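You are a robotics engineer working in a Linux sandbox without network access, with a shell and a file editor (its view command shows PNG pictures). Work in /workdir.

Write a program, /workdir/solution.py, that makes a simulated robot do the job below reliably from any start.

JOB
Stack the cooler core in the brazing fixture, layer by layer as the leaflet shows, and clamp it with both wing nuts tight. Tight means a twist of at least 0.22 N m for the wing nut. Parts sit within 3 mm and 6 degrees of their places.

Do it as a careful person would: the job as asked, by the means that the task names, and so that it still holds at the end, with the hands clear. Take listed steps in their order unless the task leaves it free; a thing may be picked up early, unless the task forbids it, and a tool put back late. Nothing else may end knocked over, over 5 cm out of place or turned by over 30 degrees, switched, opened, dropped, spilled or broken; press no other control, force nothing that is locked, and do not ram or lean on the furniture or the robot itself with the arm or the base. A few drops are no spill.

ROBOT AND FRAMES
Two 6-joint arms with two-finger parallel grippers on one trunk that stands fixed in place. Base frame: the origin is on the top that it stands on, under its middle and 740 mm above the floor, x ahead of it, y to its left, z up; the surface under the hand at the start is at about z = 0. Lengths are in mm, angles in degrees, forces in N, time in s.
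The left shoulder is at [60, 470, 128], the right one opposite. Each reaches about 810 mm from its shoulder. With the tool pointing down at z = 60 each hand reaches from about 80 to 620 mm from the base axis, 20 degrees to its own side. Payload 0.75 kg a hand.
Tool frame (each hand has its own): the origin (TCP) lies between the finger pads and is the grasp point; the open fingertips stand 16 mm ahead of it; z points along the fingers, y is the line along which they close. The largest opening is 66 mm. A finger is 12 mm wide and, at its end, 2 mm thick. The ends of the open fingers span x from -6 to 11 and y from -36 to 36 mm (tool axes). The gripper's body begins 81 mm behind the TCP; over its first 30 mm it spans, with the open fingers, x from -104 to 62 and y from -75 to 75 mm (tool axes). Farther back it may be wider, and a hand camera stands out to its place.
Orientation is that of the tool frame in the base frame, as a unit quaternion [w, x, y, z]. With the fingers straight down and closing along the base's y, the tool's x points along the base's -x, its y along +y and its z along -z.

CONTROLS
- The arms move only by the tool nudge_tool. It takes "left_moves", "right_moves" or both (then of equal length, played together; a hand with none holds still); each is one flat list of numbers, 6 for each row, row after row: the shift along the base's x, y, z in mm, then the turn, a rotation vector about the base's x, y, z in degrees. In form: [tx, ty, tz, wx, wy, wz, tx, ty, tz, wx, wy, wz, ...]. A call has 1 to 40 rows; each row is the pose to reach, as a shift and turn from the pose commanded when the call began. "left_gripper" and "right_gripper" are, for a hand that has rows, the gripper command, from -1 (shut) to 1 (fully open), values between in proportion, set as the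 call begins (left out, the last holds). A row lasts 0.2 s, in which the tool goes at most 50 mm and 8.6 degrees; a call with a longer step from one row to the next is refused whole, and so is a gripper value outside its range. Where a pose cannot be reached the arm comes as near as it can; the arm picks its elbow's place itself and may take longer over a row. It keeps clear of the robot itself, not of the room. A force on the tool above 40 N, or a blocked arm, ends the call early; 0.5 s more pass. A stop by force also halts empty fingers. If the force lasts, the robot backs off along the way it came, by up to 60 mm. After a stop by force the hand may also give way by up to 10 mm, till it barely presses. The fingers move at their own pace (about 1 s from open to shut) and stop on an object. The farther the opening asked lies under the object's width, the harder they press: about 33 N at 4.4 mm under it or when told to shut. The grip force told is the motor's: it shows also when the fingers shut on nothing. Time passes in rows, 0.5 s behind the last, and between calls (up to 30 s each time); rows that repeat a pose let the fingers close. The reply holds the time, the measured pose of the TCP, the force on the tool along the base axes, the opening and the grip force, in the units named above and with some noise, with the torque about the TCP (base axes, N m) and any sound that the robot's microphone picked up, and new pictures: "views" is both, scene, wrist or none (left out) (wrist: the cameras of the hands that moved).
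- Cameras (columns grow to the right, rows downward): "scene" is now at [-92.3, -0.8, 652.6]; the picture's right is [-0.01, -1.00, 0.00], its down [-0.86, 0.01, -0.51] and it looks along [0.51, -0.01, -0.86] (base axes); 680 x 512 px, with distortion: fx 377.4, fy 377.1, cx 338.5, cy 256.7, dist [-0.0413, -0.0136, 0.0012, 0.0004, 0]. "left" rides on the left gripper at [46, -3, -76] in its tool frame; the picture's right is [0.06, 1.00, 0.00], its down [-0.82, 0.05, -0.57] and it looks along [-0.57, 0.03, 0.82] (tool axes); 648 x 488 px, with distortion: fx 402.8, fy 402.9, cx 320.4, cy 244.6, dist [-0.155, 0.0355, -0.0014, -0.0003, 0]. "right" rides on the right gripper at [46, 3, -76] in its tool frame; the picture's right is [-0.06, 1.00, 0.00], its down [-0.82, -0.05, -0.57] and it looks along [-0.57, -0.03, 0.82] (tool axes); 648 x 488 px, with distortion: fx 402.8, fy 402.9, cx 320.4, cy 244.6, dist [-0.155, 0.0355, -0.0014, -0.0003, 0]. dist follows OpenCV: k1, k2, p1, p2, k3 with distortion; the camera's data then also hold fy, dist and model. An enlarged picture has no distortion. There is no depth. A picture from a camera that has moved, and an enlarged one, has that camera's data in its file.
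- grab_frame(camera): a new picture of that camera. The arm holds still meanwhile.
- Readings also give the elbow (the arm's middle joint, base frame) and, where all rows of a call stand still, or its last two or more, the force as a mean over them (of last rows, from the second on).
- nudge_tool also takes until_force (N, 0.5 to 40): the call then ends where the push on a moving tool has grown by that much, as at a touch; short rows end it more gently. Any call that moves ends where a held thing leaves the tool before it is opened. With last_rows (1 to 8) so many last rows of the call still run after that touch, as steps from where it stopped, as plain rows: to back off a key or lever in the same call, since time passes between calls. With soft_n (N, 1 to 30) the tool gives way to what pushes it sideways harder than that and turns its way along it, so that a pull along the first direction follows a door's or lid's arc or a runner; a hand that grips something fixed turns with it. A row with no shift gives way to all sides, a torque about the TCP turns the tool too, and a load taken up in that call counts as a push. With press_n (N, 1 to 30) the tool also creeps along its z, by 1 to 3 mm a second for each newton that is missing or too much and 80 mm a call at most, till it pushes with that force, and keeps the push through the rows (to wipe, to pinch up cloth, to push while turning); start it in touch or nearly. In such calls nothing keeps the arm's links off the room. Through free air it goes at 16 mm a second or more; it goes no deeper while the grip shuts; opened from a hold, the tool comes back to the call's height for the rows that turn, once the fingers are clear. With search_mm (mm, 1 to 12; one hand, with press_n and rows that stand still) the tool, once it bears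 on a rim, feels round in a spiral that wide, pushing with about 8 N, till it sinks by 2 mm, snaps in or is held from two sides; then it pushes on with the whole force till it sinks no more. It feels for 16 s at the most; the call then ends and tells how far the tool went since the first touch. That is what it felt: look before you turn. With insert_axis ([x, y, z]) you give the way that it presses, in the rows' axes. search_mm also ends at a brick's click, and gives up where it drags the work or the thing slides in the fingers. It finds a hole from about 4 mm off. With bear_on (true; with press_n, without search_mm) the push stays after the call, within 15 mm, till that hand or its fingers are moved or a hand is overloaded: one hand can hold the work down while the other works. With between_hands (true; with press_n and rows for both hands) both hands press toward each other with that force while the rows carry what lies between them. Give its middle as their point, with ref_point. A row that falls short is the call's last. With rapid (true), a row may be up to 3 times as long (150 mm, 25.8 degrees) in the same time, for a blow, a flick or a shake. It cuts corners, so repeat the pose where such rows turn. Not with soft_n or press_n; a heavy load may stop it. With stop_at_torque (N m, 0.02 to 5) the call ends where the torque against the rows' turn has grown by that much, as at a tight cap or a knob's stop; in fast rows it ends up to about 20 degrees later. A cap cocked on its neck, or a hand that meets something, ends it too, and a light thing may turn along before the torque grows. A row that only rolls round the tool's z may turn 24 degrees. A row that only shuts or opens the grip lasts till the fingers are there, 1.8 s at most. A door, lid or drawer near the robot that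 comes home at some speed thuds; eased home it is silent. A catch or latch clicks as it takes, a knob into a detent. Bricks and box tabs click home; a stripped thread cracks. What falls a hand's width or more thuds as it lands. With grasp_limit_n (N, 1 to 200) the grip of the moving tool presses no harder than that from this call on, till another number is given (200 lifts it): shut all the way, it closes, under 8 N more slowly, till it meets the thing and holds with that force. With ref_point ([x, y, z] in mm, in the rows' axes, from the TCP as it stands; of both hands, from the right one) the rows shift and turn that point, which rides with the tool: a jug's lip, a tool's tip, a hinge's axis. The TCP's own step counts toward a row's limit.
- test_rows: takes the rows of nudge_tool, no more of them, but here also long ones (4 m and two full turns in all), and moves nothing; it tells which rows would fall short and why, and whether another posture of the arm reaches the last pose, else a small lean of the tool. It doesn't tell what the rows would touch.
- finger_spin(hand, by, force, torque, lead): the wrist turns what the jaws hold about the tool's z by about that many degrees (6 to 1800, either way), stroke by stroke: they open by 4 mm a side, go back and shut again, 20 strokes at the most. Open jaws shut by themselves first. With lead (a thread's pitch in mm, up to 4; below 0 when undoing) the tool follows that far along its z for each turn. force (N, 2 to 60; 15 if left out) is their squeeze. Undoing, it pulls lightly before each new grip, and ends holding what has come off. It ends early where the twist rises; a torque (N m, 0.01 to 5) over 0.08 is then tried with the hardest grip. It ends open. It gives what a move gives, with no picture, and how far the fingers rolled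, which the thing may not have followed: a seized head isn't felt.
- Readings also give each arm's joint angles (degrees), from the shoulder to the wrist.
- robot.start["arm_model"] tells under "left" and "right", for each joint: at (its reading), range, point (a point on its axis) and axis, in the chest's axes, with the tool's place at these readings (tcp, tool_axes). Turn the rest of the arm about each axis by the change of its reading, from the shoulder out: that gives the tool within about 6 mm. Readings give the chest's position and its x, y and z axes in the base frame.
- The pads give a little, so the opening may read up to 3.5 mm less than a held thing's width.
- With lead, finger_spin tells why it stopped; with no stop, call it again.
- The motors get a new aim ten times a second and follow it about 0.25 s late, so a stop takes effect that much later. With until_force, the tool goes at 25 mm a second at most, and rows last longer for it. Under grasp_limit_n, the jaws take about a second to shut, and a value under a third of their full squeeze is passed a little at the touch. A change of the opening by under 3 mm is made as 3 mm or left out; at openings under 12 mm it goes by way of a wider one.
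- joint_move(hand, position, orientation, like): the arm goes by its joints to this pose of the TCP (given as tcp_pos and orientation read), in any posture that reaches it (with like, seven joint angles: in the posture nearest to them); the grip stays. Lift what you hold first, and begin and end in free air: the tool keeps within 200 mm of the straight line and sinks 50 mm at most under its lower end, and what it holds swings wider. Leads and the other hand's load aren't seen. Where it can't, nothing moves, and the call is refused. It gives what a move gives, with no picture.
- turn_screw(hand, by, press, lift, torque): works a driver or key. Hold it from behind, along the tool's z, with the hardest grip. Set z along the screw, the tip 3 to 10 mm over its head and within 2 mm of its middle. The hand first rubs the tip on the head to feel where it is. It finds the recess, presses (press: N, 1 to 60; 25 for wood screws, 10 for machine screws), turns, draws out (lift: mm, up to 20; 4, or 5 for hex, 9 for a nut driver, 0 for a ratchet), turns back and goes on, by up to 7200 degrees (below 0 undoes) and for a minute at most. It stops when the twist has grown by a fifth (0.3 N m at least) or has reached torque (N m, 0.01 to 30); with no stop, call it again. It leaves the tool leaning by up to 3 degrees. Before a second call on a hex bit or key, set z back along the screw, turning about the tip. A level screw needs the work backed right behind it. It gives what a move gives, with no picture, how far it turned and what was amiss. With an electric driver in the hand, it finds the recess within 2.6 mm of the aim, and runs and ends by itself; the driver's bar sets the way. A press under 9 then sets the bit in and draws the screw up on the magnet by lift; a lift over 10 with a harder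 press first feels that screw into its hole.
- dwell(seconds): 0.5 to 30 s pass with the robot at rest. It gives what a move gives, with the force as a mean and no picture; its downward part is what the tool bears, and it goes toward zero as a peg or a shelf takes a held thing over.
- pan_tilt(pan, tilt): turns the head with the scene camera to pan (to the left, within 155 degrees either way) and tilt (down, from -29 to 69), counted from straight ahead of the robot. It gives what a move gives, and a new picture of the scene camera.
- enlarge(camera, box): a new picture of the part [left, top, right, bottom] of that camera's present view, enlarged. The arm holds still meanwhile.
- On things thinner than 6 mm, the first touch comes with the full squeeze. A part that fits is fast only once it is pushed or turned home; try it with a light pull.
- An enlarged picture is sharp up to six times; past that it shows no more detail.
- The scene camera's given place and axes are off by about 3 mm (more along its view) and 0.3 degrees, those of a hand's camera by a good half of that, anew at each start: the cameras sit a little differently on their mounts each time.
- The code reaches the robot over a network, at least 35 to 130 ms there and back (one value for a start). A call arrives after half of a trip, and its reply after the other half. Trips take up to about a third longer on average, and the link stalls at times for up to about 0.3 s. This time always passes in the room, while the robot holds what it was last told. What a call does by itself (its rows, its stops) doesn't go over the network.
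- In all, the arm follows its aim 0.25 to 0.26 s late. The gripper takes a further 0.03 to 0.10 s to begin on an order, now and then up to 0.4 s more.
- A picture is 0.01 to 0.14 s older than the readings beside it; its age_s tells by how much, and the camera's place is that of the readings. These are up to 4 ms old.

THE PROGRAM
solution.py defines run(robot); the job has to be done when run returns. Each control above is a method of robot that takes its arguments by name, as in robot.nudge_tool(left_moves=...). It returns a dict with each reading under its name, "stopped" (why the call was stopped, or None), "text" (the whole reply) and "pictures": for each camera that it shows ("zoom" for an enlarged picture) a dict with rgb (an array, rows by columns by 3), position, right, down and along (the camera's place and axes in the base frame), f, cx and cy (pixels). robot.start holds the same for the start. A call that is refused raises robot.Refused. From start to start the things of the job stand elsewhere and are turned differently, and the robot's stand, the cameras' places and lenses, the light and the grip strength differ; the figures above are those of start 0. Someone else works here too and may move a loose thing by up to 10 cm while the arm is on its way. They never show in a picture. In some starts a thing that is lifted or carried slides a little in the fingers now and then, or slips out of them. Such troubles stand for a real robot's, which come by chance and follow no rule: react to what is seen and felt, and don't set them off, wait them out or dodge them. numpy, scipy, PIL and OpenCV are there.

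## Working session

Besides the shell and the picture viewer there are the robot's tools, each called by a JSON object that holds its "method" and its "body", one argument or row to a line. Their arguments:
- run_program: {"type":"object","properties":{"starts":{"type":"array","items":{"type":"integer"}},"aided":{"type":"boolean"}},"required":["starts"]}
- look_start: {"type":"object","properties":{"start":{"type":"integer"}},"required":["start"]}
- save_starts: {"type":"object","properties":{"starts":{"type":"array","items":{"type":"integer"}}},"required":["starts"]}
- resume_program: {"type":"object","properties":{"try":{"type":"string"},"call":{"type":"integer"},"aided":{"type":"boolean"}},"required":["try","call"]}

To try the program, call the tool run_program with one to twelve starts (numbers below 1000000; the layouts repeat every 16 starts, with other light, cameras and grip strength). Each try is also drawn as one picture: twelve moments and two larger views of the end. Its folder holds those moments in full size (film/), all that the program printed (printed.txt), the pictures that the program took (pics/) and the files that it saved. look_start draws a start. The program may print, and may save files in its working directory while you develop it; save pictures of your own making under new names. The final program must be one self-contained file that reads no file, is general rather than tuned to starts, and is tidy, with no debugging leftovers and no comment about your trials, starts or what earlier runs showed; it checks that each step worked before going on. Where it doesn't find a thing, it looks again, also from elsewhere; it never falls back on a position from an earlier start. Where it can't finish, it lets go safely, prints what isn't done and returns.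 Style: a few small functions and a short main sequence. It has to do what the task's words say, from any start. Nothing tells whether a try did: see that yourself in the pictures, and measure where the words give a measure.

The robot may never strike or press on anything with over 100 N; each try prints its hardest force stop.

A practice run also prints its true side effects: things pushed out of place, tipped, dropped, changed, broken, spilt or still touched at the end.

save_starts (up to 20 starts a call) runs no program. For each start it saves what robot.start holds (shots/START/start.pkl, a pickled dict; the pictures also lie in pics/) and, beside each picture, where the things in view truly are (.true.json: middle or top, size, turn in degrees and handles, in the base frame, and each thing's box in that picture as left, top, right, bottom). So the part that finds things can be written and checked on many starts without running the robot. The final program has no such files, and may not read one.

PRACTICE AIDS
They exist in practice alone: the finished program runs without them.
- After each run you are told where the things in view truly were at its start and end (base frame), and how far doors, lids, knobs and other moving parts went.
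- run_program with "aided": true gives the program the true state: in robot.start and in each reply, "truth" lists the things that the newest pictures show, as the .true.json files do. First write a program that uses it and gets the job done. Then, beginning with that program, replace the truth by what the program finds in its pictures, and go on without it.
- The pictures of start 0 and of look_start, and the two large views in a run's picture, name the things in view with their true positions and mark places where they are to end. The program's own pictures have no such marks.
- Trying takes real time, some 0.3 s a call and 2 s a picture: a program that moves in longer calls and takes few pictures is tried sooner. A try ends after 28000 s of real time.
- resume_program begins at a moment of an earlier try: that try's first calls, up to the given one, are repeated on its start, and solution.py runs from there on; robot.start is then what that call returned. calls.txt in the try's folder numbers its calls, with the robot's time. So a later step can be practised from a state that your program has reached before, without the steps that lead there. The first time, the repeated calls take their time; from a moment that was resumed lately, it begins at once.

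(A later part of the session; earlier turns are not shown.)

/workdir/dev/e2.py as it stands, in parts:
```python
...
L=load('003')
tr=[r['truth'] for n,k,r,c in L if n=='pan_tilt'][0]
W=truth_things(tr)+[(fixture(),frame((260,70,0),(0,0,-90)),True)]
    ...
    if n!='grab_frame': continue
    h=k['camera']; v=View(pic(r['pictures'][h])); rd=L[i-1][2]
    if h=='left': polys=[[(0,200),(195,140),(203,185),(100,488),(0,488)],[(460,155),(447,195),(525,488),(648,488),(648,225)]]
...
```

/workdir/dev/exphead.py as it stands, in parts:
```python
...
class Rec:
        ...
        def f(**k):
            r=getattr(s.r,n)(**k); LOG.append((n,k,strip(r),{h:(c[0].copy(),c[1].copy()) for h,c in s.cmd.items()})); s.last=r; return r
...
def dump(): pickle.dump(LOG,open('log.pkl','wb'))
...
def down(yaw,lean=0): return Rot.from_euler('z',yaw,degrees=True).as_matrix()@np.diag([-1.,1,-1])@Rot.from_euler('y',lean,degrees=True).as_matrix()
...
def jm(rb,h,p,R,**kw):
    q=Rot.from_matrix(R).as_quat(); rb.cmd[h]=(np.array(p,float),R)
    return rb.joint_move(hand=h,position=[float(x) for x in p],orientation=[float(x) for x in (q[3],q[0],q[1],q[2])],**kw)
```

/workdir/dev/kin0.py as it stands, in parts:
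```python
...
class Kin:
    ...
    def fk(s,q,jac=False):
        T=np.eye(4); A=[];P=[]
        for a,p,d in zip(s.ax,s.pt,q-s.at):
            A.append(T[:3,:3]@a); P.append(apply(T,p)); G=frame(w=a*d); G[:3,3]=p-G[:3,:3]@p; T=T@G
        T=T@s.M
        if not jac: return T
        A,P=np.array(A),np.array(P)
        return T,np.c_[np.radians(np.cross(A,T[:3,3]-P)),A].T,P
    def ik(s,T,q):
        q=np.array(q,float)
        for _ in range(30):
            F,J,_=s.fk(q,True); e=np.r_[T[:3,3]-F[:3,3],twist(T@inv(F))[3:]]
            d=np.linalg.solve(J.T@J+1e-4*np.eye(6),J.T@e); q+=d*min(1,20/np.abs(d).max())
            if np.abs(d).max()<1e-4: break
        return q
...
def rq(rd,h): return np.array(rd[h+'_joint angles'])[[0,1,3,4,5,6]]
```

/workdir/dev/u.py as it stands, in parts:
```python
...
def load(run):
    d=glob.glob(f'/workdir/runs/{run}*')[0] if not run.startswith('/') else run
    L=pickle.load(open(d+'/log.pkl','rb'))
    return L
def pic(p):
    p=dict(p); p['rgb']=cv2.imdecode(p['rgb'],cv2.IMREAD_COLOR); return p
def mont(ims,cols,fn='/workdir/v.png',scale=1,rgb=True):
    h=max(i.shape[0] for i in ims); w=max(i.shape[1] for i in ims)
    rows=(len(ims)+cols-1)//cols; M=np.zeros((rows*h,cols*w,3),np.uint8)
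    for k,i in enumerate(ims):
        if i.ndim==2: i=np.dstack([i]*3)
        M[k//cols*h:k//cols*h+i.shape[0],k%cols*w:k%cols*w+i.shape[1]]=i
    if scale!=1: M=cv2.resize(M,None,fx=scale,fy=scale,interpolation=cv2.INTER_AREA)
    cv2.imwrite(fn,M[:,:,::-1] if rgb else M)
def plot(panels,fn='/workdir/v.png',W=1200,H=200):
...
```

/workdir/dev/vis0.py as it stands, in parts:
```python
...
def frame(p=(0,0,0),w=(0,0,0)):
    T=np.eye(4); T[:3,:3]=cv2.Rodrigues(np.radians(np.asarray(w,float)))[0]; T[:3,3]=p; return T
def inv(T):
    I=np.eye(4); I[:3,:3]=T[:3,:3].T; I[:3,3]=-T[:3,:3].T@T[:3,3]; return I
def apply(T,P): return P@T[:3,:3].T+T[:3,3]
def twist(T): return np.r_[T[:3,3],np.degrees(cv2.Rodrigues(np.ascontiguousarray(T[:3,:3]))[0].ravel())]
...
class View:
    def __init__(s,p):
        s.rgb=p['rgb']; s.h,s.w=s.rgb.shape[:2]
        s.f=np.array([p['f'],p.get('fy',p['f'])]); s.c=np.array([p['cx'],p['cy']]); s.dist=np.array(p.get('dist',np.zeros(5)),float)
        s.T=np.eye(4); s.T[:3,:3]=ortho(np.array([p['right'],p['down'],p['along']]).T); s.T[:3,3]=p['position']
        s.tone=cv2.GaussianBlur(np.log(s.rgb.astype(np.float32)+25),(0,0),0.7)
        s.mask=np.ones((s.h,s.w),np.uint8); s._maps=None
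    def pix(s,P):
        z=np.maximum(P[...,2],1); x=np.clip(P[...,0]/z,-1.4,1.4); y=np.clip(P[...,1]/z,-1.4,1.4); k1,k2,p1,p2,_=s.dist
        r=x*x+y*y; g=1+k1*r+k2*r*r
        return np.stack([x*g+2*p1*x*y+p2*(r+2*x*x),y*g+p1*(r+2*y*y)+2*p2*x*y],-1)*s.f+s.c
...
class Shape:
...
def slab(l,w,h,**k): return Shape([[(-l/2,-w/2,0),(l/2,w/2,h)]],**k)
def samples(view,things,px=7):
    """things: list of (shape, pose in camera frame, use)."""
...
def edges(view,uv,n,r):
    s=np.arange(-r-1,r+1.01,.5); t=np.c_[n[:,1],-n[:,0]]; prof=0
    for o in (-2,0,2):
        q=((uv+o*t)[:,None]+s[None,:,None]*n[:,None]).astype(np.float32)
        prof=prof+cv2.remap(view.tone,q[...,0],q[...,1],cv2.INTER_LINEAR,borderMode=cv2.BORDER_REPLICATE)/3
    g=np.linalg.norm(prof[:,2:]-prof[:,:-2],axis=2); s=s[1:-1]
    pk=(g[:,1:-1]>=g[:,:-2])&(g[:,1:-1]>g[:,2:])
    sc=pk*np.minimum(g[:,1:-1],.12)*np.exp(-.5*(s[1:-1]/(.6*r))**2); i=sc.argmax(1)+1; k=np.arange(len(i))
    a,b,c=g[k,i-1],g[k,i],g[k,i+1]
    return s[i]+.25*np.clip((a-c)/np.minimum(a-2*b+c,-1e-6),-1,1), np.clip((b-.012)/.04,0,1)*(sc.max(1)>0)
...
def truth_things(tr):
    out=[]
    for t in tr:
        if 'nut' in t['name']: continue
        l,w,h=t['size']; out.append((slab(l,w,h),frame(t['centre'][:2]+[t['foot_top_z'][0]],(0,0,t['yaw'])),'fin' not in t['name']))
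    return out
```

View /workdir/v.png

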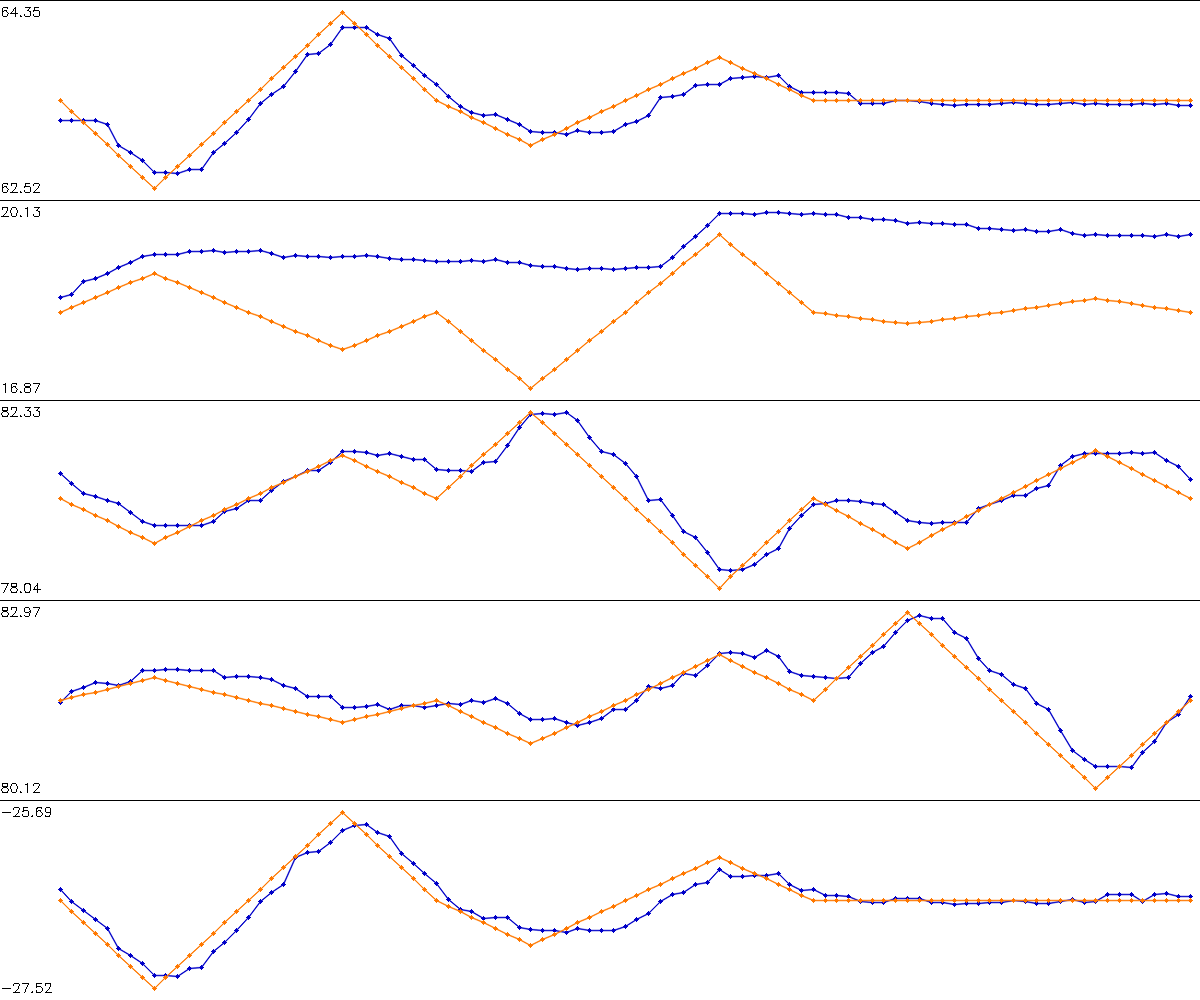

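```bash
cd /workdir/dev; cat > e5.py <<'E'
from u import *
from kin0 import *
L=load('003'); st=L[0][2]
tr=[r['truth'] for n,k,r,c in L if n=='pan_tilt'][0]
tr=[t for t in tr if 'nut' not in t['name']]
O=pickle.load(open('e2.pkl','rb'))
names=[];x0=[];sg=[]
def P(n,v,s): names.append(n); x0.append(v); sg.append(s); return len(x0)-1
ob=[[P(f'o{i}{a}',v,.4) for a,v in zip('xya',(t['centre'][0],t['centre'][1],t['yaw']))] for i,t in enumerate(tr)]
G={n:P(n,v,s) for n,v,s in [('fx',260,2),('fy',70,2),('fa',-90,1),('L',220,2),('W',100,2),('H',12,2),('sx',84.8,2),('px',52.3,2),('py',31.6,2),('ph',63,2),('sh',93,2),('pr',4,1),('sr',4,1),('prt',2.2,1),('srt',2.8,1),('tz',0,.01),('grow',0,1),('growz',0,1),('tP',5,1),('tS',2,1),('rack',12,1),('fl',0,1),('fr',0,1),('kl',0,1),('kr',0,1),('fs',0,1)]}
SC=[P('sc%d'%i,0,s) for i,s in enumerate((3,3,5,.3,.3,.3))]
nG=len(x0)
def S(*d): return np.diag(list(d)+[1.])
def world(x):
    g={n:x[i] for n,i in G.items()}; out=[]
    for t,o in zip(tr,ob):
        l,w,h=t['size']; z=g['rack'] if t['foot_top_z'][0]>5 else 0
        hh={5:g['tP'],2:g['tS']}.get(h,h+g['growz'])
        out.append((SH[id(t)],frame((x[o[0]],x[o[1]],z+g['tz']),(0,0,x[o[2]]))@S(1+g['grow']/l,1+g['grow']/w,hh/h),'fin' not in t['name']))
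    F=frame((g['fx'],g['fy'],g['tz']),(0,0,g['fa']))
    out.append((BASE,F@S(g['L']/220,g['W']/100,g['H']/12),True))
    for a in (1,-1):
        for b in (1,-1):
            T=F@frame((a*g['px'],b*g['py'],0)); out.append((PIN,T@S(g['pr']/4,g['pr']/4,1),True)); out.append((PT,T@frame((0,0,g['ph']))@S(g['prt']/2.2,g['prt']/2.2,1),True))
        T=F@frame((a*g['sx'],0,0)); out.append((STUD,T@S(g['sr']/4,g['sr']/4,1),True)); out.append((ST,T@frame((0,0,g['sh']))@S(g['srt']/2.8,g['srt']/2.8,1),True))
    return out
SH={id(t):slab(*t['size']) for t in tr}; BASE=slab(220,100,12); PIN=Shape(posts=[(0,0,12,56,4)]); STUD=Shape(posts=[(0,0,12,90,4)]); PT=Shape(rings=[(0,0,0,2.2)]); ST=Shape(rings=[(0,0,0,2.8)])
import vis0
def inv2(T): return np.linalg.inv(T)
vis0.inv=inv2
V=[]
for i,h,E,X,x,qu in O:
    v=View(pic(L[i][2]['pictures'][h]))
    if h=='left': polys=[[(0,200),(195,140),(203,185),(100,488),(0,488)],[(460,155),(447,195),(525,488),(648,488),(648,225)]]
    else: polys=[[(0,222),(192,152),(204,195),(120,488),(0,488)],[(454,137),(444,180),(548,488),(648,488),(648,195)]]
    for p in polys: cv2.fillPoly(v.mask,[np.array(p)],0)
    v.mask=cv2.erode(v.mask,np.ones((9,9)))
    V.append((v,h,E,X,[P('c',a,s) for a,s in zip(x,(20,20,20,5,5,5))]))
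for n,k,r,c in L:
    if n=='enlarge': v=View(pic(r['pictures']['zoom'])); V.append((v,'s',v.T,np.eye(4),SC))
x0=np.array(x0,float); sg=np.array(sg,float); x=x0.copy()
for v,*_ in V: v.f0=v.f.copy(); v.d0=v.dist.copy()
def setin(v,h,x):
    v.f=v.f0*(1+x[G['f'+h[0]]]/100); v.dist=v.d0.copy()
    if h!='s': v.dist[0]+=x[G['k'+h[0]]]/100
for it,r in enumerate((4,3,2,2)):
    Ws=[world(x)]+[world(x+.01*np.eye(len(x))[j]) for j in range(nG)]
    H=np.diag(1/sg**2); b=(x0-x)/sg**2; rs=[]
    for v,h,E,X,ci in V:
        Ci=lambda x:inv2(E@frame(x[ci[:3]],x[ci[3:]])@X)
        setin(v,h,x); C=Ci(x); Sm=samples(v,[(s,C@T,u) for s,T,u in Ws[0]],7)
        if not Sm: continue
        def pr(W,C): return v.pix(np.vstack([apply(C@W[k][1],Pp) for k,Pp,_,_ in Sm]))
        uv=pr(Ws[0],C); n=np.vstack([s[2] for s in Sm]); A=np.zeros((len(uv),len(x)))
        for j in set(range(nG))|set(ci):
            xx=x.copy(); xx[j]+=.01; setin(v,h,xx); A[:,j]=((pr(Ws[j+1] if j<nG else Ws[0],Ci(xx))-uv)*n).sum(1)/.01
        setin(v,h,x); e,w=edges(v,uv,n,r); w=w/(1+(e/(.35*r))**2)**2
        H+=A.T@(A*w[:,None]); b+=A.T@(w*e); rs.append(np.median(np.abs(e)))
    x+=np.linalg.solve(H,b); print(np.array(rs))
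sd=np.sqrt(np.diag(np.linalg.inv(H)))
print(', '.join('%s %.2f(%.2f)'%(n,x[i],sd[i]) for n,i in G.items()), x[SC])
print(np.array([x[o]-x0[o] for o in ob]).T)
pickle.dump([(o[0],o[1],o[2],o[3],x[v[4]],1) for o,v in zip(O,V)],open('e2b.pkl','wb'))
E
time python3 e5.py; sed 's/e2.pkl/e2b.pkl/; s/^        print(h,q.*//' e3.py > e3b.py; python3 e3b.py
```

```text
[0.23 0.31 0.3  0.3  0.38 0.32 0.25 0.32 0.33 0.23 0.35 0.35 0.34 0.33 0.29 0.31 0.39 0.22 0.27 0.28 0.34 0.31 0.36 0.28 0.29 0.31 0.33 0.26 0.36 0.18 0.29 0.25 0.3  0.32 0.96 0.72 0.65 0.67 0.56
 0.74 0.68 0.76]
[0.18 0.23 0.24 0.22 0.27 0.21 0.19 0.22 0.26 0.19 0.27 0.28 0.24 0.23 0.2  0.31 0.27 0.2  0.2  0.23 0.28 0.23 0.2  0.24 0.21 0.17 0.24 0.18 0.22 0.13 0.22 0.19 0.21 0.28 0.63 0.36 0.3  0.48 0.46
 0.36 0.62 0.48]
[0.18 0.23 0.2  0.2  0.25 0.2  0.18 0.17 0.23 0.16 0.22 0.24 0.23 0.2  0.23 0.27 0.22 0.2  0.17 0.22 0.26 0.22 0.16 0.22 0.18 0.16 0.21 0.15 0.21 0.13 0.18 0.18 0.18 0.26 0.41 0.2  0.15 0.4  0.37
 0.18 0.55 0.46]
[0.15 0.21 0.19 0.19 0.23 0.18 0.18 0.17 0.2  0.18 0.2  0.23 0.25 0.19 0.21 0.24 0.21 0.19 0.15 0.2  0.25 0.21 0.16 0.22 0.16 0.16 0.21 0.14 0.22 0.12 0.17 0.18 0.18 0.26 0.24 0.17 0.14 0.35 0.33
 0.17 0.45 0.37]
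fx 260.07(0.13), fy 70.08(0.14), fa -90.02(0.03), L 219.62(0.10), W 99.59(0.05), H 11.25(0.06), sx 84.79(0.04), px 52.09(0.03), py 31.72(0.02), ph 62.49(0.07), sh 93.31(0.14), pr 3.93(0.01), sr 3.90(0.02), prt 2.16(0.02), srt 2.93(0.04), tz -0.00(0.01), grow 0.02(0.03), growz -0.94(0.04), tP 4.28(0.06), tS 0.88(0.07), rack 11.74(0.07), fl 0.18(0.08), fr 0.13(0.11), kl 0.05(0.05), kr -0.13(0.06), fs 0.66(0.23) [ 1.19  0.92 -4.63  0.08 -0.09  0.01]
[[-0.08  0.17 -0.22  0.    0.04 -0.3   0.27  0.    0.06  0.14 -0.21  0.   -0.1   0.06  0.2 ]
 [ 0.06 -0.02 -0.44  0.    0.04 -0.04 -0.02  0.    0.05  0.16 -0.07  0.    0.1   0.09  0.1 ]
 [-0.05  0.06 -0.18  0.   -0.    0.13  0.18  0.    0.   -0.18  0.13  0.   -0.04  0.18 -0.34]]
[-1.13 -0.57  1.67  3.91 -2.18 -0.58 -0.15 -1.5  -5.46 -0.12 -0.12  0.    0.    0.  ] rms [0.93 0.95 0.75 0.1  0.09 0.04]
[-1.16 -0.78  1.31  3.9  -1.68 -0.57 -0.24 -1.49 -2.44 -0.12 -0.08  0.    0.14  0.27] rms [0.88 0.89 0.61 0.1  0.14 0.03]
[[-0.5  -1.07 -0.07 -0.14 -0.05 -0.01]
 [-0.59 -0.45  0.41 -0.01 -0.02  0.01]
 [ 0.65 -0.27 -0.14  0.06 -0.08 -0.  ]
 [ 0.11 -0.23  0.23  0.04 -0.12 -0.02]
 [-0.44 -0.54  0.14 -0.07 -0.07 -0.01]
 [-1.47  0.15  0.03 -0.08  0.22  0.05]
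 [-0.5  -0.96  0.12 -0.11 -0.07 -0.01]
 [ 0.39 -0.14 -0.34  0.08 -0.05 -0.02]
 [ 0.25  0.64 -0.08  0.16 -0.06 -0.05]
 [-1.06  1.15 -0.09  0.12  0.05  0.06]
 [ 0.61  0.42  0.62 -0.08 -0.11  0.  ]
 [ 1.54  0.72  1.02 -0.04 -0.16  0.01]
 [ 1.33 -1.39  0.98 -0.11 -0.08 -0.09]
 [ 1.11  1.24  0.69  0.16 -0.02  0.03]
 [-1.92  2.12 -0.17  0.07  0.27  0.06]
 [ 0.34 -0.01 -0.67 -0.12  0.12  0.04]
 [-0.01 -0.91 -1.76  0.08  0.39 -0.03]
 [-0.64 -1.07  0.03 -0.14 -0.07  0.01]
 [ 0.83  0.82 -0.42  0.09 -0.12 -0.03]
 [-0.03 -0.23 -0.54  0.02  0.02 -0.  ]]
[ 0.65  0.04  0.35 -1.74 -0.71  1.15 -0.8  -0.26 -3.33 -0.01 -0.12  0.    0.    0.  ] rms [0.19 0.26 0.26 0.06 0.05 0.02]
[ 0.65  0.13  0.37 -1.74 -0.75  1.15 -0.73 -0.22 -3.94 -0.   -0.15  0.   -0.03 -0.2 ] rms [0.18 0.25 0.21 0.05 0.04 0.02]
[[-0.06  0.22 -0.1  -0.01 -0.   -0.02]
 [-0.   -0.01  0.05 -0.02  0.01 -0.01]
 [-0.28  0.31  0.06  0.12  0.08  0.03]
 [ 0.11  0.08  0.11  0.06 -0.06 -0.03]
 [-0.22  0.03  0.46  0.06 -0.04 -0.  ]
 [-0.2  -0.22  0.19 -0.04  0.01 -0.04]
 [-0.14 -0.33  0.1  -0.03 -0.06  0.01]
 [-0.   -0.45 -0.06 -0.07 -0.04  0.01]
 [-0.16 -0.14 -0.11  0.    0.05  0.02]
 [ 0.08 -0.22 -0.11 -0.03  0.02  0.03]
 [ 0.22  0.16 -0.   -0.    0.02 -0.01]
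 [ 0.25  0.3  -0.27  0.01 -0.01  0.03]
 [ 0.22  0.38  0.1  -0.    0.    0.01]
 [ 0.18 -0.11 -0.47 -0.03  0.01 -0.02]]
real	0m6.649s
user	0m12.029s
sys	0m0.291s
```

```bash
cd /workdir/dev; python3 - <<'E'
s=open('vis0.py').read()
s=s.replace("s.tone=cv2.GaussianBlur(np.log(s.rgb.astype(np.float32)+25),(0,0),0.7)","s.soft=cv2.GaussianBlur(s.rgb.astype(np.float32),(0,0),0.6); s.tone=np.log(s.soft+25)")
s=s.replace("cv2.remap(view.tone,","cv2.remap(view.soft,")
s=s.replace("g=np.linalg.norm(prof[:,2:]-prof[:,:-2],axis=2); s=s[1:-1]","g=np.linalg.norm(prof[:,2:]-prof[:,:-2],axis=2)/(prof.mean((1,2))[:,None]+25); s=s[1:-1]")
open('vis0.py','w').write(s)
E
python3 e5.py | tail -4
cat > e6.py <<'E'
from u import *
from kin0 import *
from scipy.optimize import least_squares
L=load('003'); st=L[0][2]
K={h:Kin(st['arm_model'][h],np.array(st['chest position'])) for h in ('left','right')}
O=pickle.load(open('e2b.pkl','rb'))
for h in ('left','right'):
    k=K[h]; D=[]
    for i,hh,E,X,x,qu in O:
        if hh!=h: continue
        q=k.ik(E,rq(L[i-1][2],h)); c=L[i-1][3][h]; C=np.eye(4); C[:3,:3]=c[1]; C[:3,3]=c[0]; qc=k.ik(C,q)
        T,J,P=k.fk(q,True); r=lambda p:np.hypot(*(p-P[1])[:2])*np.sign((p-P[1])[:2]@(T[:3,3]-P[1])[:2])
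        D.append((q,qc,E@frame(x[:3],x[3:]),r(P[2]),r(P[4])))
    for name,on in [('none',[]),('base',[12,13,14]),('tilt',[15,16]),('flex',[17,18]),('gain',range(19,25)),('lash',range(25,31)),('base+flex',[12,13,14,17,18]),('base+lash',[12,13,14]+list(range(25,31))),('all',range(12,31))]:
        m=np.zeros(31); m[:12]=1; m[list(on)]=1
        def res(p0):
            p=p0*m; o=[]
            for q,qc,Tt,re,rw in D:
                d=p[:6].copy(); d[1]+=p[17]*(rw-400)/100; d[2]+=p[18]*(rw-re-280)/100; d+=p[19:25]*(q-[50,15,85,0,80,0])/100+p[25:31]*(q-qc-[0,1,.6,0,-.2,0])
                S=frame(k.pt[1]); T=S@frame(p[12:15],(p[15],p[16],0))@inv(S)@k.fk(q+d)@frame(p[6:9],p[9:12]); e=twist(inv(T)@Tt); o.append(e*[1,1,1,3,3,3])
            return np.r_[np.concatenate(o),p[:6]*.02,p[6:9]*.1,p[9:12]*1,p0[12:]*.05]
        s=least_squares(res,np.zeros(31)); e=s.fun[:-31].reshape(-1,6)/[1,1,1,3,3,3]
        print(h,name,s.x[:12],s.x[list(on)],'\n      rms',e.std(0))
E
python3 e6.py
```

```text
fx 260.11(0.13), fy 70.07(0.14), fa -90.02(0.03), L 219.51(0.10), W 99.52(0.05), H 11.48(0.06), sx 84.78(0.04), px 52.08(0.03), py 31.72(0.02), ph 62.67(0.07), sh 93.43(0.14), pr 3.96(0.01), sr 3.94(0.01), prt 2.12(0.02), srt 2.91(0.05), tz -0.00(0.01), grow -0.10(0.03), growz -0.73(0.04), tP 4.22(0.06), tS 0.75(0.07), rack 11.97(0.07), fl 0.16(0.08), fr 0.17(0.11), kl 0.03(0.05), kr -0.13(0.06), fs 0.54(0.23) [ 1.18  0.8  -3.63  0.07 -0.09  0.01]
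[[-0.09  0.13 -0.18  0.    0.09 -0.35  0.31  0.    0.08  0.15 -0.22  0.   -0.1   0.05  0.15]
 [ 0.11  0.   -0.38  0.    0.07 -0.07 -0.13  0.    0.06  0.13 -0.09  0.    0.09  0.11  0.12]
 [-0.04  0.05 -0.18  0.    0.01  0.13  0.2   0.    0.01 -0.16  0.13  0.   -0.03  0.18 -0.32]]
left none [-1.13 -0.58  1.62  3.9  -2.12 -0.57 -0.2  -1.5  -5.18 -0.11 -0.12 -0.  ] [] 
      rms [0.87 0.9  0.72 0.09 0.07 0.03]
left base [-1.22 -0.05  0.24  3.89 -1.35 -0.6  -0.75 -1.46 -0.95 -0.1  -0.07  0.  ] [-3.11  3.37  0.99] 
      rms [0.17 0.18 0.44 0.05 0.07 0.03]
left tilt [-1.08 -0.39  1.66  3.79 -2.18 -0.49 -0.18 -1.53 -5.49 -0.12 -0.1  -0.  ] [-0.22 -0.02] 
      rms [0.88 0.9  0.65 0.08 0.06 0.03]
left flex [-1.16 -0.78  1.29  3.9  -1.67 -0.57 -0.28 -1.49 -2.41 -0.11 -0.08 -0.  ] [0.13 0.33] 
      rms [0.82 0.83 0.57 0.09 0.13 0.03]
left gain [-1.19 -0.84  1.3   3.91 -1.57 -0.57 -0.58 -1.42 -1.59 -0.12 -0.07 -0.  ] [ 0.9   0.59 -0.35  1.48 -0.61  0.08] 
      rms [0.34 0.34 0.58 0.09 0.13 0.13]
left lash [-1.12 -0.56  1.72  3.9  -2.24 -0.56 -0.15 -1.48 -5.68 -0.11 -0.11  0.  ] [-0.34  0.05  0.16  0.01  0.15 -0.07] 
      rms [0.86 0.8  0.66 0.08 0.08 0.05]
left base+flex [-1.2  -0.06  0.14  3.9  -1.19 -0.58 -0.77 -1.48 -0.63 -0.11 -0.07  0.  ] [-3.09  3.56  0.51  0.03 -0.48] 
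      rms [0.17 0.16 0.42 0.05 0.07 0.03]
left base+lash [-1.22  0.01  0.26  3.9  -1.42 -0.61 -0.76 -1.45 -0.62 -0.11 -0.08  0.  ] [-3.21  3.48  1.84  0.03  0.04 -0.01 -0.01 -0.04  0.03] 
      rms [0.19 0.16 0.35 0.05 0.08 0.03]
left all [-1.16  0.34  0.11  3.76 -1.39 -0.52 -0.77 -1.49 -0.69 -0.12 -0.06  0.  ] [-3.55  3.78  1.71 -0.3  -0.05 -0.03  0.2  -0.13  0.26  0.22 -0.06  0.42 -0.01  0.   -0.   -0.03  0.05 -0.03  0.03] 
      rms [0.14 0.14 0.25 0.04 0.06 0.04]
right none [ 0.64  0.04  0.35 -1.74 -0.71  1.13 -0.76 -0.27 -3.51 -0.02 -0.13  0.  ] [] 
      rms [0.22 0.25 0.27 0.07 0.05 0.02]
right base [ 0.62 -0.08  0.47 -1.76 -0.65  1.11 -0.61 -0.31 -1.31 -0.02 -0.17  0.  ] [0.2  0.99 1.84] 
      rms [0.18 0.12 0.24 0.05 0.05 0.02]
right tilt [ 0.68 -0.14  0.38 -1.84 -0.76  1.2  -0.75 -0.23 -4.02 -0.   -0.15  0.  ] [-0.13  0.22] 
      rms [0.22 0.27 0.2  0.05 0.04 0.02]
right flex [ 0.64  0.13  0.36 -1.75 -0.73  1.14 -0.69 -0.22 -4.02 -0.01 -0.16  0.  ] [-0.03 -0.26] 
      rms [0.19 0.23 0.22 0.05 0.04 0.02]
right gain [ 0.67  0.1   0.19 -1.75 -0.56  1.14 -0.62 -0.24 -3.19 -0.01 -0.17  0.  ] [-0.21  0.1   0.3  -0.52  0.14 -0.01] 
      rms [0.13 0.15 0.22 0.05 0.04 0.02]
right lash [ 0.64  0.08  0.32 -1.74 -0.69  1.14 -0.64 -0.22 -3.56 -0.01 -0.14 -0.  ] [ 0.08 -0.03 -0.07  0.14 -0.09  0.04] 
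      rms [0.19 0.23 0.26 0.07 0.05 0.02]
right base+flex [ 0.6  -0.    0.38 -1.76 -0.62  1.1  -0.62 -0.29 -1.28 -0.02 -0.18 -0.  ] [-0.08  0.77  1.94 -0.01 -0.21] 
      rms [0.18 0.13 0.23 0.05 0.04 0.02]
right base+lash [ 0.62 -0.07  0.45 -1.76 -0.65  1.11 -0.59 -0.29 -1.45 -0.01 -0.17  0.  ] [ 0.16  0.97  1.69  0.01 -0.01 -0.02 -0.11 -0.03 -0.  ] 
      rms [0.18 0.12 0.24 0.05 0.05 0.02]
right all [ 0.63 -0.2   0.04 -1.81 -0.37  1.13 -0.61 -0.26 -0.89 -0.01 -0.19 -0.  ] [-0.48  0.28  1.46 -0.18  0.2   0.2  -0.07 -0.16 -0.7   0.36 -0.09  0.16  0.01  0.03 -0.   -0.01  0.12 -0.02  0.05] 
      rms [0.14 0.13 0.17 0.04 0.03 0.02]
```

```bash
cd /workdir
cat dev/exphead.py > solution.py; cat >> solution.py <<'E'
def run(robot):
    rb=Rec(robot)
    try:
        jm(rb,'left',[230,520,260],down(0)); jm(rb,'right',[230,-520,260],down(0))
        r=rb.pan_tilt(pan=0,tilt=58); p=r['pictures']['scene']
        def px(P):
            d=np.array(P)-p['position']; z=d@p['along']; return np.array([d@p['right']/z*p['f']+p['cx'],d@p['down']/z*p['f']+p['cy']])
        for x,ys,w in ((490,(400,0,-370),235),(170,(330,0,-320),185)):
            for y in ys:
                c=px([x,y,0]); a=abs(px([x,y+w,0])[0]-c[0]); b=a*.75
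                c=np.clip(c,[a,b],[679-a,511-b])
                rb.enlarge(camera='scene',box=[float(v) for v in (c[0]-a,c[1]-b,c[0]+a,c[1]+b)])
    finally: dump()
E
```

```text
(no output)
```

{"method": "run_program", "body": {
  "starts": [0,1,2,3,4,5,6,7],
  "aided": true
}}

```text
start 0: the program ran to its end; ended at 7 s after 9 calls; force stops 0; side effects: none; picture: runs/004_start0/film.png
truly, at the start (base frame, mm): thick side plate middle [502.0, -165.0, 15.0], turned -90.0 degrees; short bar middle [570.0, -140.0, 5.0], turned 46.0 degrees; short bar middle [128.0, -176.0, 5.0], turned -37.0 degrees; wide fin middle [321.0, 310.0, 5.0], turned -93.0 degrees; thin parting sheet middle [417.0, -165.0, 13.0], turned -90.0 degrees; long bar middle [513.0, 241.0, 5.0], turned -87.0 degrees; long bar middle [474.0, 468.0, 5.0], turned 2.0 degrees; narrow fin middle [423.0, 344.0, 5.0], turned -109.0 degrees; thin parting sheet middle [332.0, -165.0, 13.0], turned -90.0 degrees; short bar middle [260.0, 240.0, 5.0], turned 16.0 degrees; short bar middle [414.0, 182.0, 5.0], turned -53.0 degrees; wide fin middle [119.0, 282.0, 5.0], turned -96.0 degrees; thick side plate middle [247.0, -165.0, 15.0], turned -90.0 degrees; graphite block middle [404.0, 48.0, 5.0], turned -90.0 degrees; pressure bar middle [499.0, 44.0, 5.0], turned -80.0 degrees; wing nut middle [387.0, -440.0, 10.0], turned 47.0 degrees
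truly, at the end (base frame, mm): thick side plate middle [502.0, -165.0, 15.0], turned -90.0 degrees; short bar middle [570.0, -140.0, 5.0], turned 46.0 degrees; short bar middle [128.0, -176.0, 5.0], turned -37.0 degrees; wide fin middle [321.0, 310.0, 5.0], turned -93.0 degrees; thin parting sheet middle [417.0, -165.0, 13.0], turned -90.0 degrees; long bar middle [513.0, 241.0, 5.0], turned -87.0 degrees; long bar middle [474.0, 468.0, 5.0], turned 2.0 degrees; narrow fin middle [423.0, 344.0, 5.0], turned -109.0 degrees; thin parting sheet middle [332.0, -165.0, 13.0], turned -90.0 degrees; short bar middle [260.0, 240.0, 5.0], turned 16.0 degrees; short bar middle [414.0, 182.0, 5.0], turned -53.0 degrees; wide fin middle [119.0, 282.0, 5.0], turned -96.0 degrees; thick side plate middle [247.0, -165.0, 15.0], turned -90.0 degrees; graphite block middle [404.0, 48.0, 5.0], turned -90.0 degrees; pressure bar middle [499.0, 44.0, 5.0], turned -80.0 degrees; wing nut middle [387.0, -440.0, 10.0], turned 47.0 degrees

start 1: the program ran to its end; ended at 6 s after 9 calls; force stops 0; side effects: none; picture: runs/004_start1/film.png
truly, at the start (base frame, mm): thick side plate middle [452.0, -215.0, 15.0], turned -90.0 degrees; short bar middle [378.0, -417.0, 5.0], turned 61.0 degrees; short bar middle [297.0, -396.0, 5.0], turned -128.0 degrees; wide fin middle [288.0, 302.0, 5.0], turned -83.0 degrees; thin parting sheet middle [367.0, -215.0, 13.0], turned -90.0 degrees; long bar middle [519.0, 333.0, 5.0], turned -152.0 degrees; long bar middle [438.0, 163.0, 5.0], turned -90.0 degrees; narrow fin middle [378.0, 288.0, 5.0], turned -94.0 degrees; thin parting sheet middle [282.0, -215.0, 13.0], turned -90.0 degrees; short bar middle [477.0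, -94.0, 5.0], turned 65.0 degrees; short bar middle [400.0, -62.0, 5.0], turned 101.0 degrees; wide fin middle [145.0, 271.0, 5.0], turned -171.0 degrees; thick side plate middle [197.0, -215.0, 15.0], turned -90.0 degrees; graphite block middle [359.0, 52.0, 5.0], turned -80.0 degrees; pressure bar middle [505.0, 88.0, 5.0], turned 110.0 degrees; wing nut middle [431.0, -340.0, 10.0], turned 50.0 degrees
truly, at the end (base frame, mm): thick side plate middle [452.0, -215.0, 15.0], turned -90.0 degrees; short bar middle [378.0, -417.0, 5.0], turned 61.0 degrees; short bar middle [297.0, -396.0, 5.0], turned -128.0 degrees; wide fin middle [288.0, 302.0, 5.0], turned -83.0 degrees; thin parting sheet middle [367.0, -215.0, 13.0], turned -90.0 degrees; long bar middle [519.0, 333.0, 5.0], turned -152.0 degrees; long bar middle [438.0, 163.0, 5.0], turned -90.0 degrees; narrow fin middle [378.0, 288.0, 5.0], turned -94.0 degrees; thin parting sheet middle [282.0, -215.0, 13.0], turned -90.0 degrees; short bar middle [477.0, -94.0, 5.0], turned 65.0 degrees; short bar middle [400.0, -62.0, 5.0], turned 101.0 degrees; wide fin middle [145.0, 271.0, 5.0], turned -171.0 degrees; thick side plate middle [197.0, -215.0, 15.0], turned -90.0 degrees; graphite block middle [359.0, 52.0, 5.0], turned -80.0 degrees; pressure bar middle [505.0, 88.0, 5.0], turned 110.0 degrees; wing nut middle [431.0, -340.0, 10.0], turned 50.0 degrees

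start 2: the program ran to its end; ended at 6 s after 9 calls; force stops 0; side effects: none; picture: runs/004_start2/film.png
truly, at the start (base frame, mm): thick side plate middle [504.0, -233.0, 15.0], turned -85.0 degrees; short bar middle [78.0, -349.0, 5.0], turned -14.0 degrees; short bar middle [286.0, -401.0, 5.0], turned 139.0 degrees; wide fin middle [323.0, 276.0, 5.0], turned 95.0 degrees; thin parting sheet middle [420.0, -241.0, 13.0], turned -85.0 degrees; long bar middle [592.0, 223.0, 5.0], turned -108.0 degrees; long bar middle [181.0, 284.0, 5.0], turned -125.0 degrees; narrow fin middle [440.0, 222.0, 5.0], turned -87.0 degrees; thin parting sheet middle [335.0, -249.0, 13.0], turned -85.0 degrees; short bar middle [339.0, 13.0, 5.0], turned 19.0 degrees; short bar middle [555.0, 58.0, 5.0], turned 111.0 degrees; wide fin middle [93.0, 117.0, 5.0], turned 9.0 degrees; thick side plate middle [250.0, -256.0, 15.0], turned -85.0 degrees; graphite block middle [436.0, -19.0, 5.0], turned -62.0 degrees; pressure bar middle [111.0, -77.0, 5.0], turned 91.0 degrees; wing nut middle [454.0, -361.0, 10.0], turned -150.0 degrees
truly, at the end (base frame, mm): thick side plate middle [504.0, -233.0, 15.0], turned -85.0 degrees; short bar middle [78.0, -349.0, 5.0], turned -14.0 degrees; short bar middle [286.0, -401.0, 5.0], turned 139.0 degrees; wide fin middle [323.0, 276.0, 5.0], turned 95.0 degrees; thin parting sheet middle [420.0, -241.0, 13.0], turned -85.0 degrees; long bar middle [592.0, 223.0, 5.0], turned -108.0 degrees; long bar middle [181.0, 284.0, 5.0], turned -125.0 degrees; narrow fin middle [440.0, 222.0, 5.0], turned -87.0 degrees; thin parting sheet middle [335.0, -249.0, 13.0], turned -85.0 degrees; short bar middle [339.0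, 13.0, 5.0], turned 19.0 degrees; short bar middle [555.0, 58.0, 5.0], turned 111.0 degrees; wide fin middle [93.0, 117.0, 5.0], turned 9.0 degrees; thick side plate middle [250.0, -256.0, 15.0], turned -85.0 degrees; graphite block middle [436.0, -19.0, 5.0], turned -62.0 degrees; pressure bar middle [111.0, -77.0, 5.0], turned 91.0 degrees; wing nut middle [454.0, -361.0, 10.0], turned -150.0 degrees

start 3: the program ran to its end; ended at 6 s after 9 calls; force stops 0; side effects: none; picture: runs/004_start3/film.png
truly, at the start (base frame, mm): thick side plate middle [535.0, -147.0, 15.0], turned -82.0 degrees; short bar middle [478.0, -330.0, 5.0], turned -129.0 degrees; short bar middle [281.0, -352.0, 5.0], turned -155.0 degrees; wide fin middle [423.0, 132.0, 5.0], turned -98.0 degrees; thin parting sheet middle [451.0, -159.0, 13.0], turned -82.0 degrees; long bar middle [493.0, 300.0, 5.0], turned 95.0 degrees; long bar middle [460.0, 305.0, 5.0], turned -90.0 degrees; narrow fin middle [352.0, 362.0, 5.0], turned 35.0 degrees; thin parting sheet middle [367.0, -172.0, 13.0], turned -82.0 degrees; short bar middle [183.0, -302.0, 5.0], turned -87.0 degrees; short bar middle [381.0, -21.0, 5.0], turned -84.0 degrees; wide fin middle [106.0, 304.0, 5.0], turned 134.0 degrees; thick side plate middle [283.0, -185.0, 15.0], turned -82.0 degrees; graphite block middle [555.0, 159.0, 5.0], turned 88.0 degrees; pressure bar middle [496.0, 70.0, 5.0], turned -90.0 degrees; wing nut middle [361.0, -308.0, 10.0], turned -4.0 degrees
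truly, at the end (base frame, mm): thick side plate middle [535.0, -147.0, 15.0], turned -82.0 degrees; short bar middle [478.0, -330.0, 5.0], turned -129.0 degrees; short bar middle [281.0, -352.0, 5.0], turned -155.0 degrees; wide fin middle [423.0, 132.0, 5.0], turned -98.0 degrees; thin parting sheet middle [451.0, -159.0, 13.0], turned -82.0 degrees; long bar middle [493.0, 300.0, 5.0], turned 95.0 degrees; long bar middle [460.0, 305.0, 5.0], turned -90.0 degrees; narrow fin middle [352.0, 362.0, 5.0], turned 35.0 degrees; thin parting sheet middle [367.0, -172.0, 13.0], turned -82.0 degrees; short bar middle [183.0, -302.0, 5.0], turned -87.0 degrees; short bar middle [381.0, -21.0, 5.0], turned -84.0 degrees; wide fin middle [106.0, 304.0, 5.0], turned 134.0 degrees; thick side plate middle [283.0, -185.0, 15.0], turned -82.0 degrees; graphite block middle [555.0, 159.0, 5.0], turned 88.0 degrees; pressure bar middle [496.0, 70.0, 5.0], turned -90.0 degrees; wing nut middle [361.0, -308.0, 10.0], turned -4.0 degrees

start 4: the program ran to its end; ended at 6 s after 9 calls; force stops 0; side effects: none; picture: runs/004_start4/film.png
truly, at the start (base frame, mm): thick side plate middle [395.0, -172.0, 15.0], turned -94.0 degrees; short bar middle [371.0, -355.0, 5.0], turned -47.0 degrees; short bar middle [320.0, -293.0, 5.0], turned -81.0 degrees; wide fin middle [224.0, 379.0, 5.0], turned -101.0 degrees; thin parting sheet middle [311.0, -165.0, 13.0], turned -94.0 degrees; long bar middle [607.0, 332.0, 5.0], turned -151.0 degrees; long bar middle [410.0, 204.0, 5.0], turned -2.0 degrees; narrow fin middle [406.0, 346.0, 5.0], turned 91.0 degrees; thin parting sheet middle [226.0, -159.0, 13.0], turned -94.0 degrees; short bar middle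 [477.0, 335.0, 5.0], turned 47.0 degrees; short bar middle [119.0, -6.0, 5.0], turned -58.0 degrees; wide fin middle [152.0, 233.0, 5.0], turned -177.0 degrees; thick side plate middle [141.0, -152.0, 15.0], turned -94.0 degrees; graphite block middle [390.0, 79.0, 5.0], turned -111.0 degrees; pressure bar middle [490.0, 39.0, 5.0], turned -87.0 degrees; wing nut middle [460.0, -324.0, 10.0], turned -68.0 degrees
truly, at the end (base frame, mm): thick side plate middle [395.0, -172.0, 15.0], turned -94.0 degrees; short bar middle [371.0, -355.0, 5.0], turned -47.0 degrees; short bar middle [320.0, -293.0, 5.0], turned -81.0 degrees; wide fin middle [224.0, 379.0, 5.0], turned -101.0 degrees; thin parting sheet middle [311.0, -165.0, 13.0], turned -94.0 degrees; long bar middle [607.0, 332.0, 5.0], turned -151.0 degrees; long bar middle [410.0, 204.0, 5.0], turned -2.0 degrees; narrow fin middle [406.0, 346.0, 5.0], turned 91.0 degrees; thin parting sheet middle [226.0, -159.0, 13.0], turned -94.0 degrees; short bar middle [477.0, 335.0, 5.0], turned 47.0 degrees; short bar middle [119.0, -6.0, 5.0], turned -58.0 degrees; wide fin middle [152.0, 233.0, 5.0], turned -177.0 degrees; thick side plate middle [141.0, -152.0, 15.0], turned -94.0 degrees; graphite block middle [390.0, 79.0, 5.0], turned -111.0 degrees; pressure bar middle [490.0, 39.0, 5.0], turned -87.0 degrees; wing nut middle [460.0, -324.0, 10.0], turned -68.0 degrees

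start 5: the program ran to its end; ended at 6 s after 9 calls; force stops 0; side effects: none; picture: runs/004_start5/film.png
truly, at the start (base frame, mm): thick side plate middle [564.0, -285.0, 15.0], turned -95.0 degrees; short bar middle [321.0, -383.0, 5.0], turned 76.0 degrees; short bar middle [79.0, -344.0, 5.0], turned -161.0 degrees; wide fin middle [311.0, 142.0, 5.0], turned -170.0 degrees; thin parting sheet middle [479.0, -278.0, 13.0], turned -95.0 degrees; long bar middle [572.0, 230.0, 5.0], turned -116.0 degrees; long bar middle [455.0, 229.0, 5.0], turned -106.0 degrees; narrow fin middle [380.0, 284.0, 5.0], turned -78.0 degrees; thin parting sheet middle [395.0, -270.0, 13.0], turned -95.0 degrees; short bar middle [106.0, 118.0, 5.0], turned 52.0 degrees; short bar middle [156.0, -85.0, 5.0], turned 54.0 degrees; wide fin middle [133.0, 301.0, 5.0], turned 18.0 degrees; thick side plate middle [310.0, -263.0, 15.0], turned -95.0 degrees; graphite block middle [389.0, -29.0, 5.0], turned -85.0 degrees; pressure bar middle [507.0, -60.0, 5.0], turned -97.0 degrees; wing nut middle [224.0, -350.0, 10.0], turned -117.0 degrees
truly, at the end (base frame, mm): thick side plate middle [564.0, -285.0, 15.0], turned -95.0 degrees; short bar middle [321.0, -383.0, 5.0], turned 76.0 degrees; short bar middle [79.0, -344.0, 5.0], turned -161.0 degrees; wide fin middle [311.0, 142.0, 5.0], turned -170.0 degrees; thin parting sheet middle [479.0, -278.0, 13.0], turned -95.0 degrees; long bar middle [572.0, 230.0, 5.0], turned -116.0 degrees; long bar middle [455.0, 229.0, 5.0], turned -106.0 degrees; narrow fin middle [380.0, 284.0, 5.0], turned -78.0 degrees; thin parting sheet middle [395.0, -270.0, 13.0], turned -95.0 degrees; short bar middle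 [106.0, 118.0, 5.0], turned 52.0 degrees; short bar middle [156.0, -85.0, 5.0], turned 54.0 degrees; wide fin middle [133.0, 301.0, 5.0], turned 18.0 degrees; thick side plate middle [310.0, -263.0, 15.0], turned -95.0 degrees; graphite block middle [389.0, -29.0, 5.0], turned -85.0 degrees; pressure bar middle [507.0, -60.0, 5.0], turned -97.0 degrees; wing nut middle [224.0, -350.0, 10.0], turned -117.0 degrees

start 6: the program ran to its end; ended at 6 s after 9 calls; force stops 0; side effects: none; picture: runs/004_start6/film.png
truly, at the start (base frame, mm): thick side plate middle [510.0, -206.0, 15.0], turned -92.0 degrees; short bar middle [523.0, 34.0, 5.0], turned -99.0 degrees; short bar middle [458.0, 39.0, 5.0], turned -176.0 degrees; wide fin middle [310.0, 337.0, 5.0], turned -78.0 degrees; thin parting sheet middle [425.0, -203.0, 13.0], turned -92.0 degrees; long bar middle [460.0, 278.0, 5.0], turned -87.0 degrees; long bar middle [550.0, 178.0, 5.0], turned 85.0 degrees; narrow fin middle [397.0, 341.0, 5.0], turned -87.0 degrees; thin parting sheet middle [340.0, -200.0, 13.0], turned -92.0 degrees; short bar middle [163.0, 253.0, 5.0], turned 60.0 degrees; short bar middle [169.0, 68.0, 5.0], turned 9.0 degrees; wide fin middle [205.0, 420.0, 5.0], turned 72.0 degrees; thick side plate middle [255.0, -197.0, 15.0], turned -92.0 degrees; graphite block middle [417.0, 121.0, 5.0], turned 2.0 degrees; pressure bar middle [604.0, 197.0, 5.0], turned 92.0 degrees; wing nut middle [248.0, -330.0, 10.0], turned -178.0 degrees
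truly, at the end (base frame, mm): thick side plate middle [510.0, -206.0, 15.0], turned -92.0 degrees; short bar middle [523.0, 34.0, 5.0], turned -99.0 degrees; short bar middle [458.0, 39.0, 5.0], turned -176.0 degrees; wide fin middle [310.0, 337.0, 5.0], turned -78.0 degrees; thin parting sheet middle [425.0, -203.0, 13.0], turned -92.0 degrees; long bar middle [460.0, 278.0, 5.0], turned -87.0 degrees; long bar middle [550.0, 178.0, 5.0], turned 85.0 degrees; narrow fin middle [397.0, 341.0, 5.0], turned -87.0 degrees; thin parting sheet middle [340.0, -200.0, 13.0], turned -92.0 degrees; short bar middle [163.0, 253.0, 5.0], turned 60.0 degrees; short bar middle [169.0, 68.0, 5.0], turned 9.0 degrees; wide fin middle [205.0, 420.0, 5.0], turned 72.0 degrees; thick side plate middle [255.0, -197.0, 15.0], turned -92.0 degrees; graphite block middle [417.0, 121.0, 5.0], turned 2.0 degrees; pressure bar middle [604.0, 197.0, 5.0], turned 92.0 degrees; wing nut middle [248.0, -330.0, 10.0], turned -178.0 degrees

start 7: the program ran to its end; ended at 6 s after 9 calls; force stops 0; side effects: none; picture: runs/004_start7/film.png
truly, at the start (base frame, mm): thick side plate middle [436.0, -130.0, 15.0], turned -83.0 degrees; short bar middle [284.0, -291.0, 5.0], turned 142.0 degrees; short bar middle [323.0, -364.0, 5.0], turned -121.0 degrees; wide fin middle [322.0, 294.0, 5.0], turned -98.0 degrees; thin parting sheet middle [352.0, -139.0, 13.0], turned -83.0 degrees; long bar middle [529.0, 326.0, 5.0], turned 120.0 degrees; long bar middle [446.0, 318.0, 5.0], turned 92.0 degrees; narrow fin middle [400.0, 296.0, 5.0], turned -88.0 degrees; thin parting sheet middle [268.0, -149.0, 13.0], turned -83.0 degrees; short bar middle [429.0,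 -2.0, 5.0], turned 88.0 degrees; short bar middle [547.0, 211.0, 5.0], turned 2.0 degrees; wide fin middle [160.0, 264.0, 5.0], turned -3.0 degrees; thick side plate middle [183.0, -159.0, 15.0], turned -83.0 degrees; graphite block middle [377.0, 108.0, 5.0], turned -103.0 degrees; pressure bar middle [487.0, 91.0, 5.0], turned -89.0 degrees; wing nut middle [559.0, -355.0, 10.0], turned 47.0 degrees
truly, at the end (base frame, mm): thick side plate middle [436.0, -130.0, 15.0], turned -83.0 degrees; short bar middle [284.0, -291.0, 5.0], turned 142.0 degrees; short bar middle [323.0, -364.0, 5.0], turned -121.0 degrees; wide fin middle [322.0, 294.0, 5.0], turned -98.0 degrees; thin parting sheet middle [352.0, -139.0, 13.0], turned -83.0 degrees; long bar middle [529.0, 326.0, 5.0], turned 120.0 degrees; long bar middle [446.0, 318.0, 5.0], turned 92.0 degrees; narrow fin middle [400.0, 296.0, 5.0], turned -88.0 degrees; thin parting sheet middle [268.0, -149.0, 13.0], turned -83.0 degrees; short bar middle [429.0, -2.0, 5.0], turned 88.0 degrees; short bar middle [547.0, 211.0, 5.0], turned 2.0 degrees; wide fin middle [160.0, 264.0, 5.0], turned -3.0 degrees; thick side plate middle [183.0, -159.0, 15.0], turned -83.0 degrees; graphite block middle [377.0, 108.0, 5.0], turned -103.0 degrees; pressure bar middle [487.0, 91.0, 5.0], turned -89.0 degrees; wing nut middle [559.0, -355.0, 10.0], turned 47.0 degrees
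```

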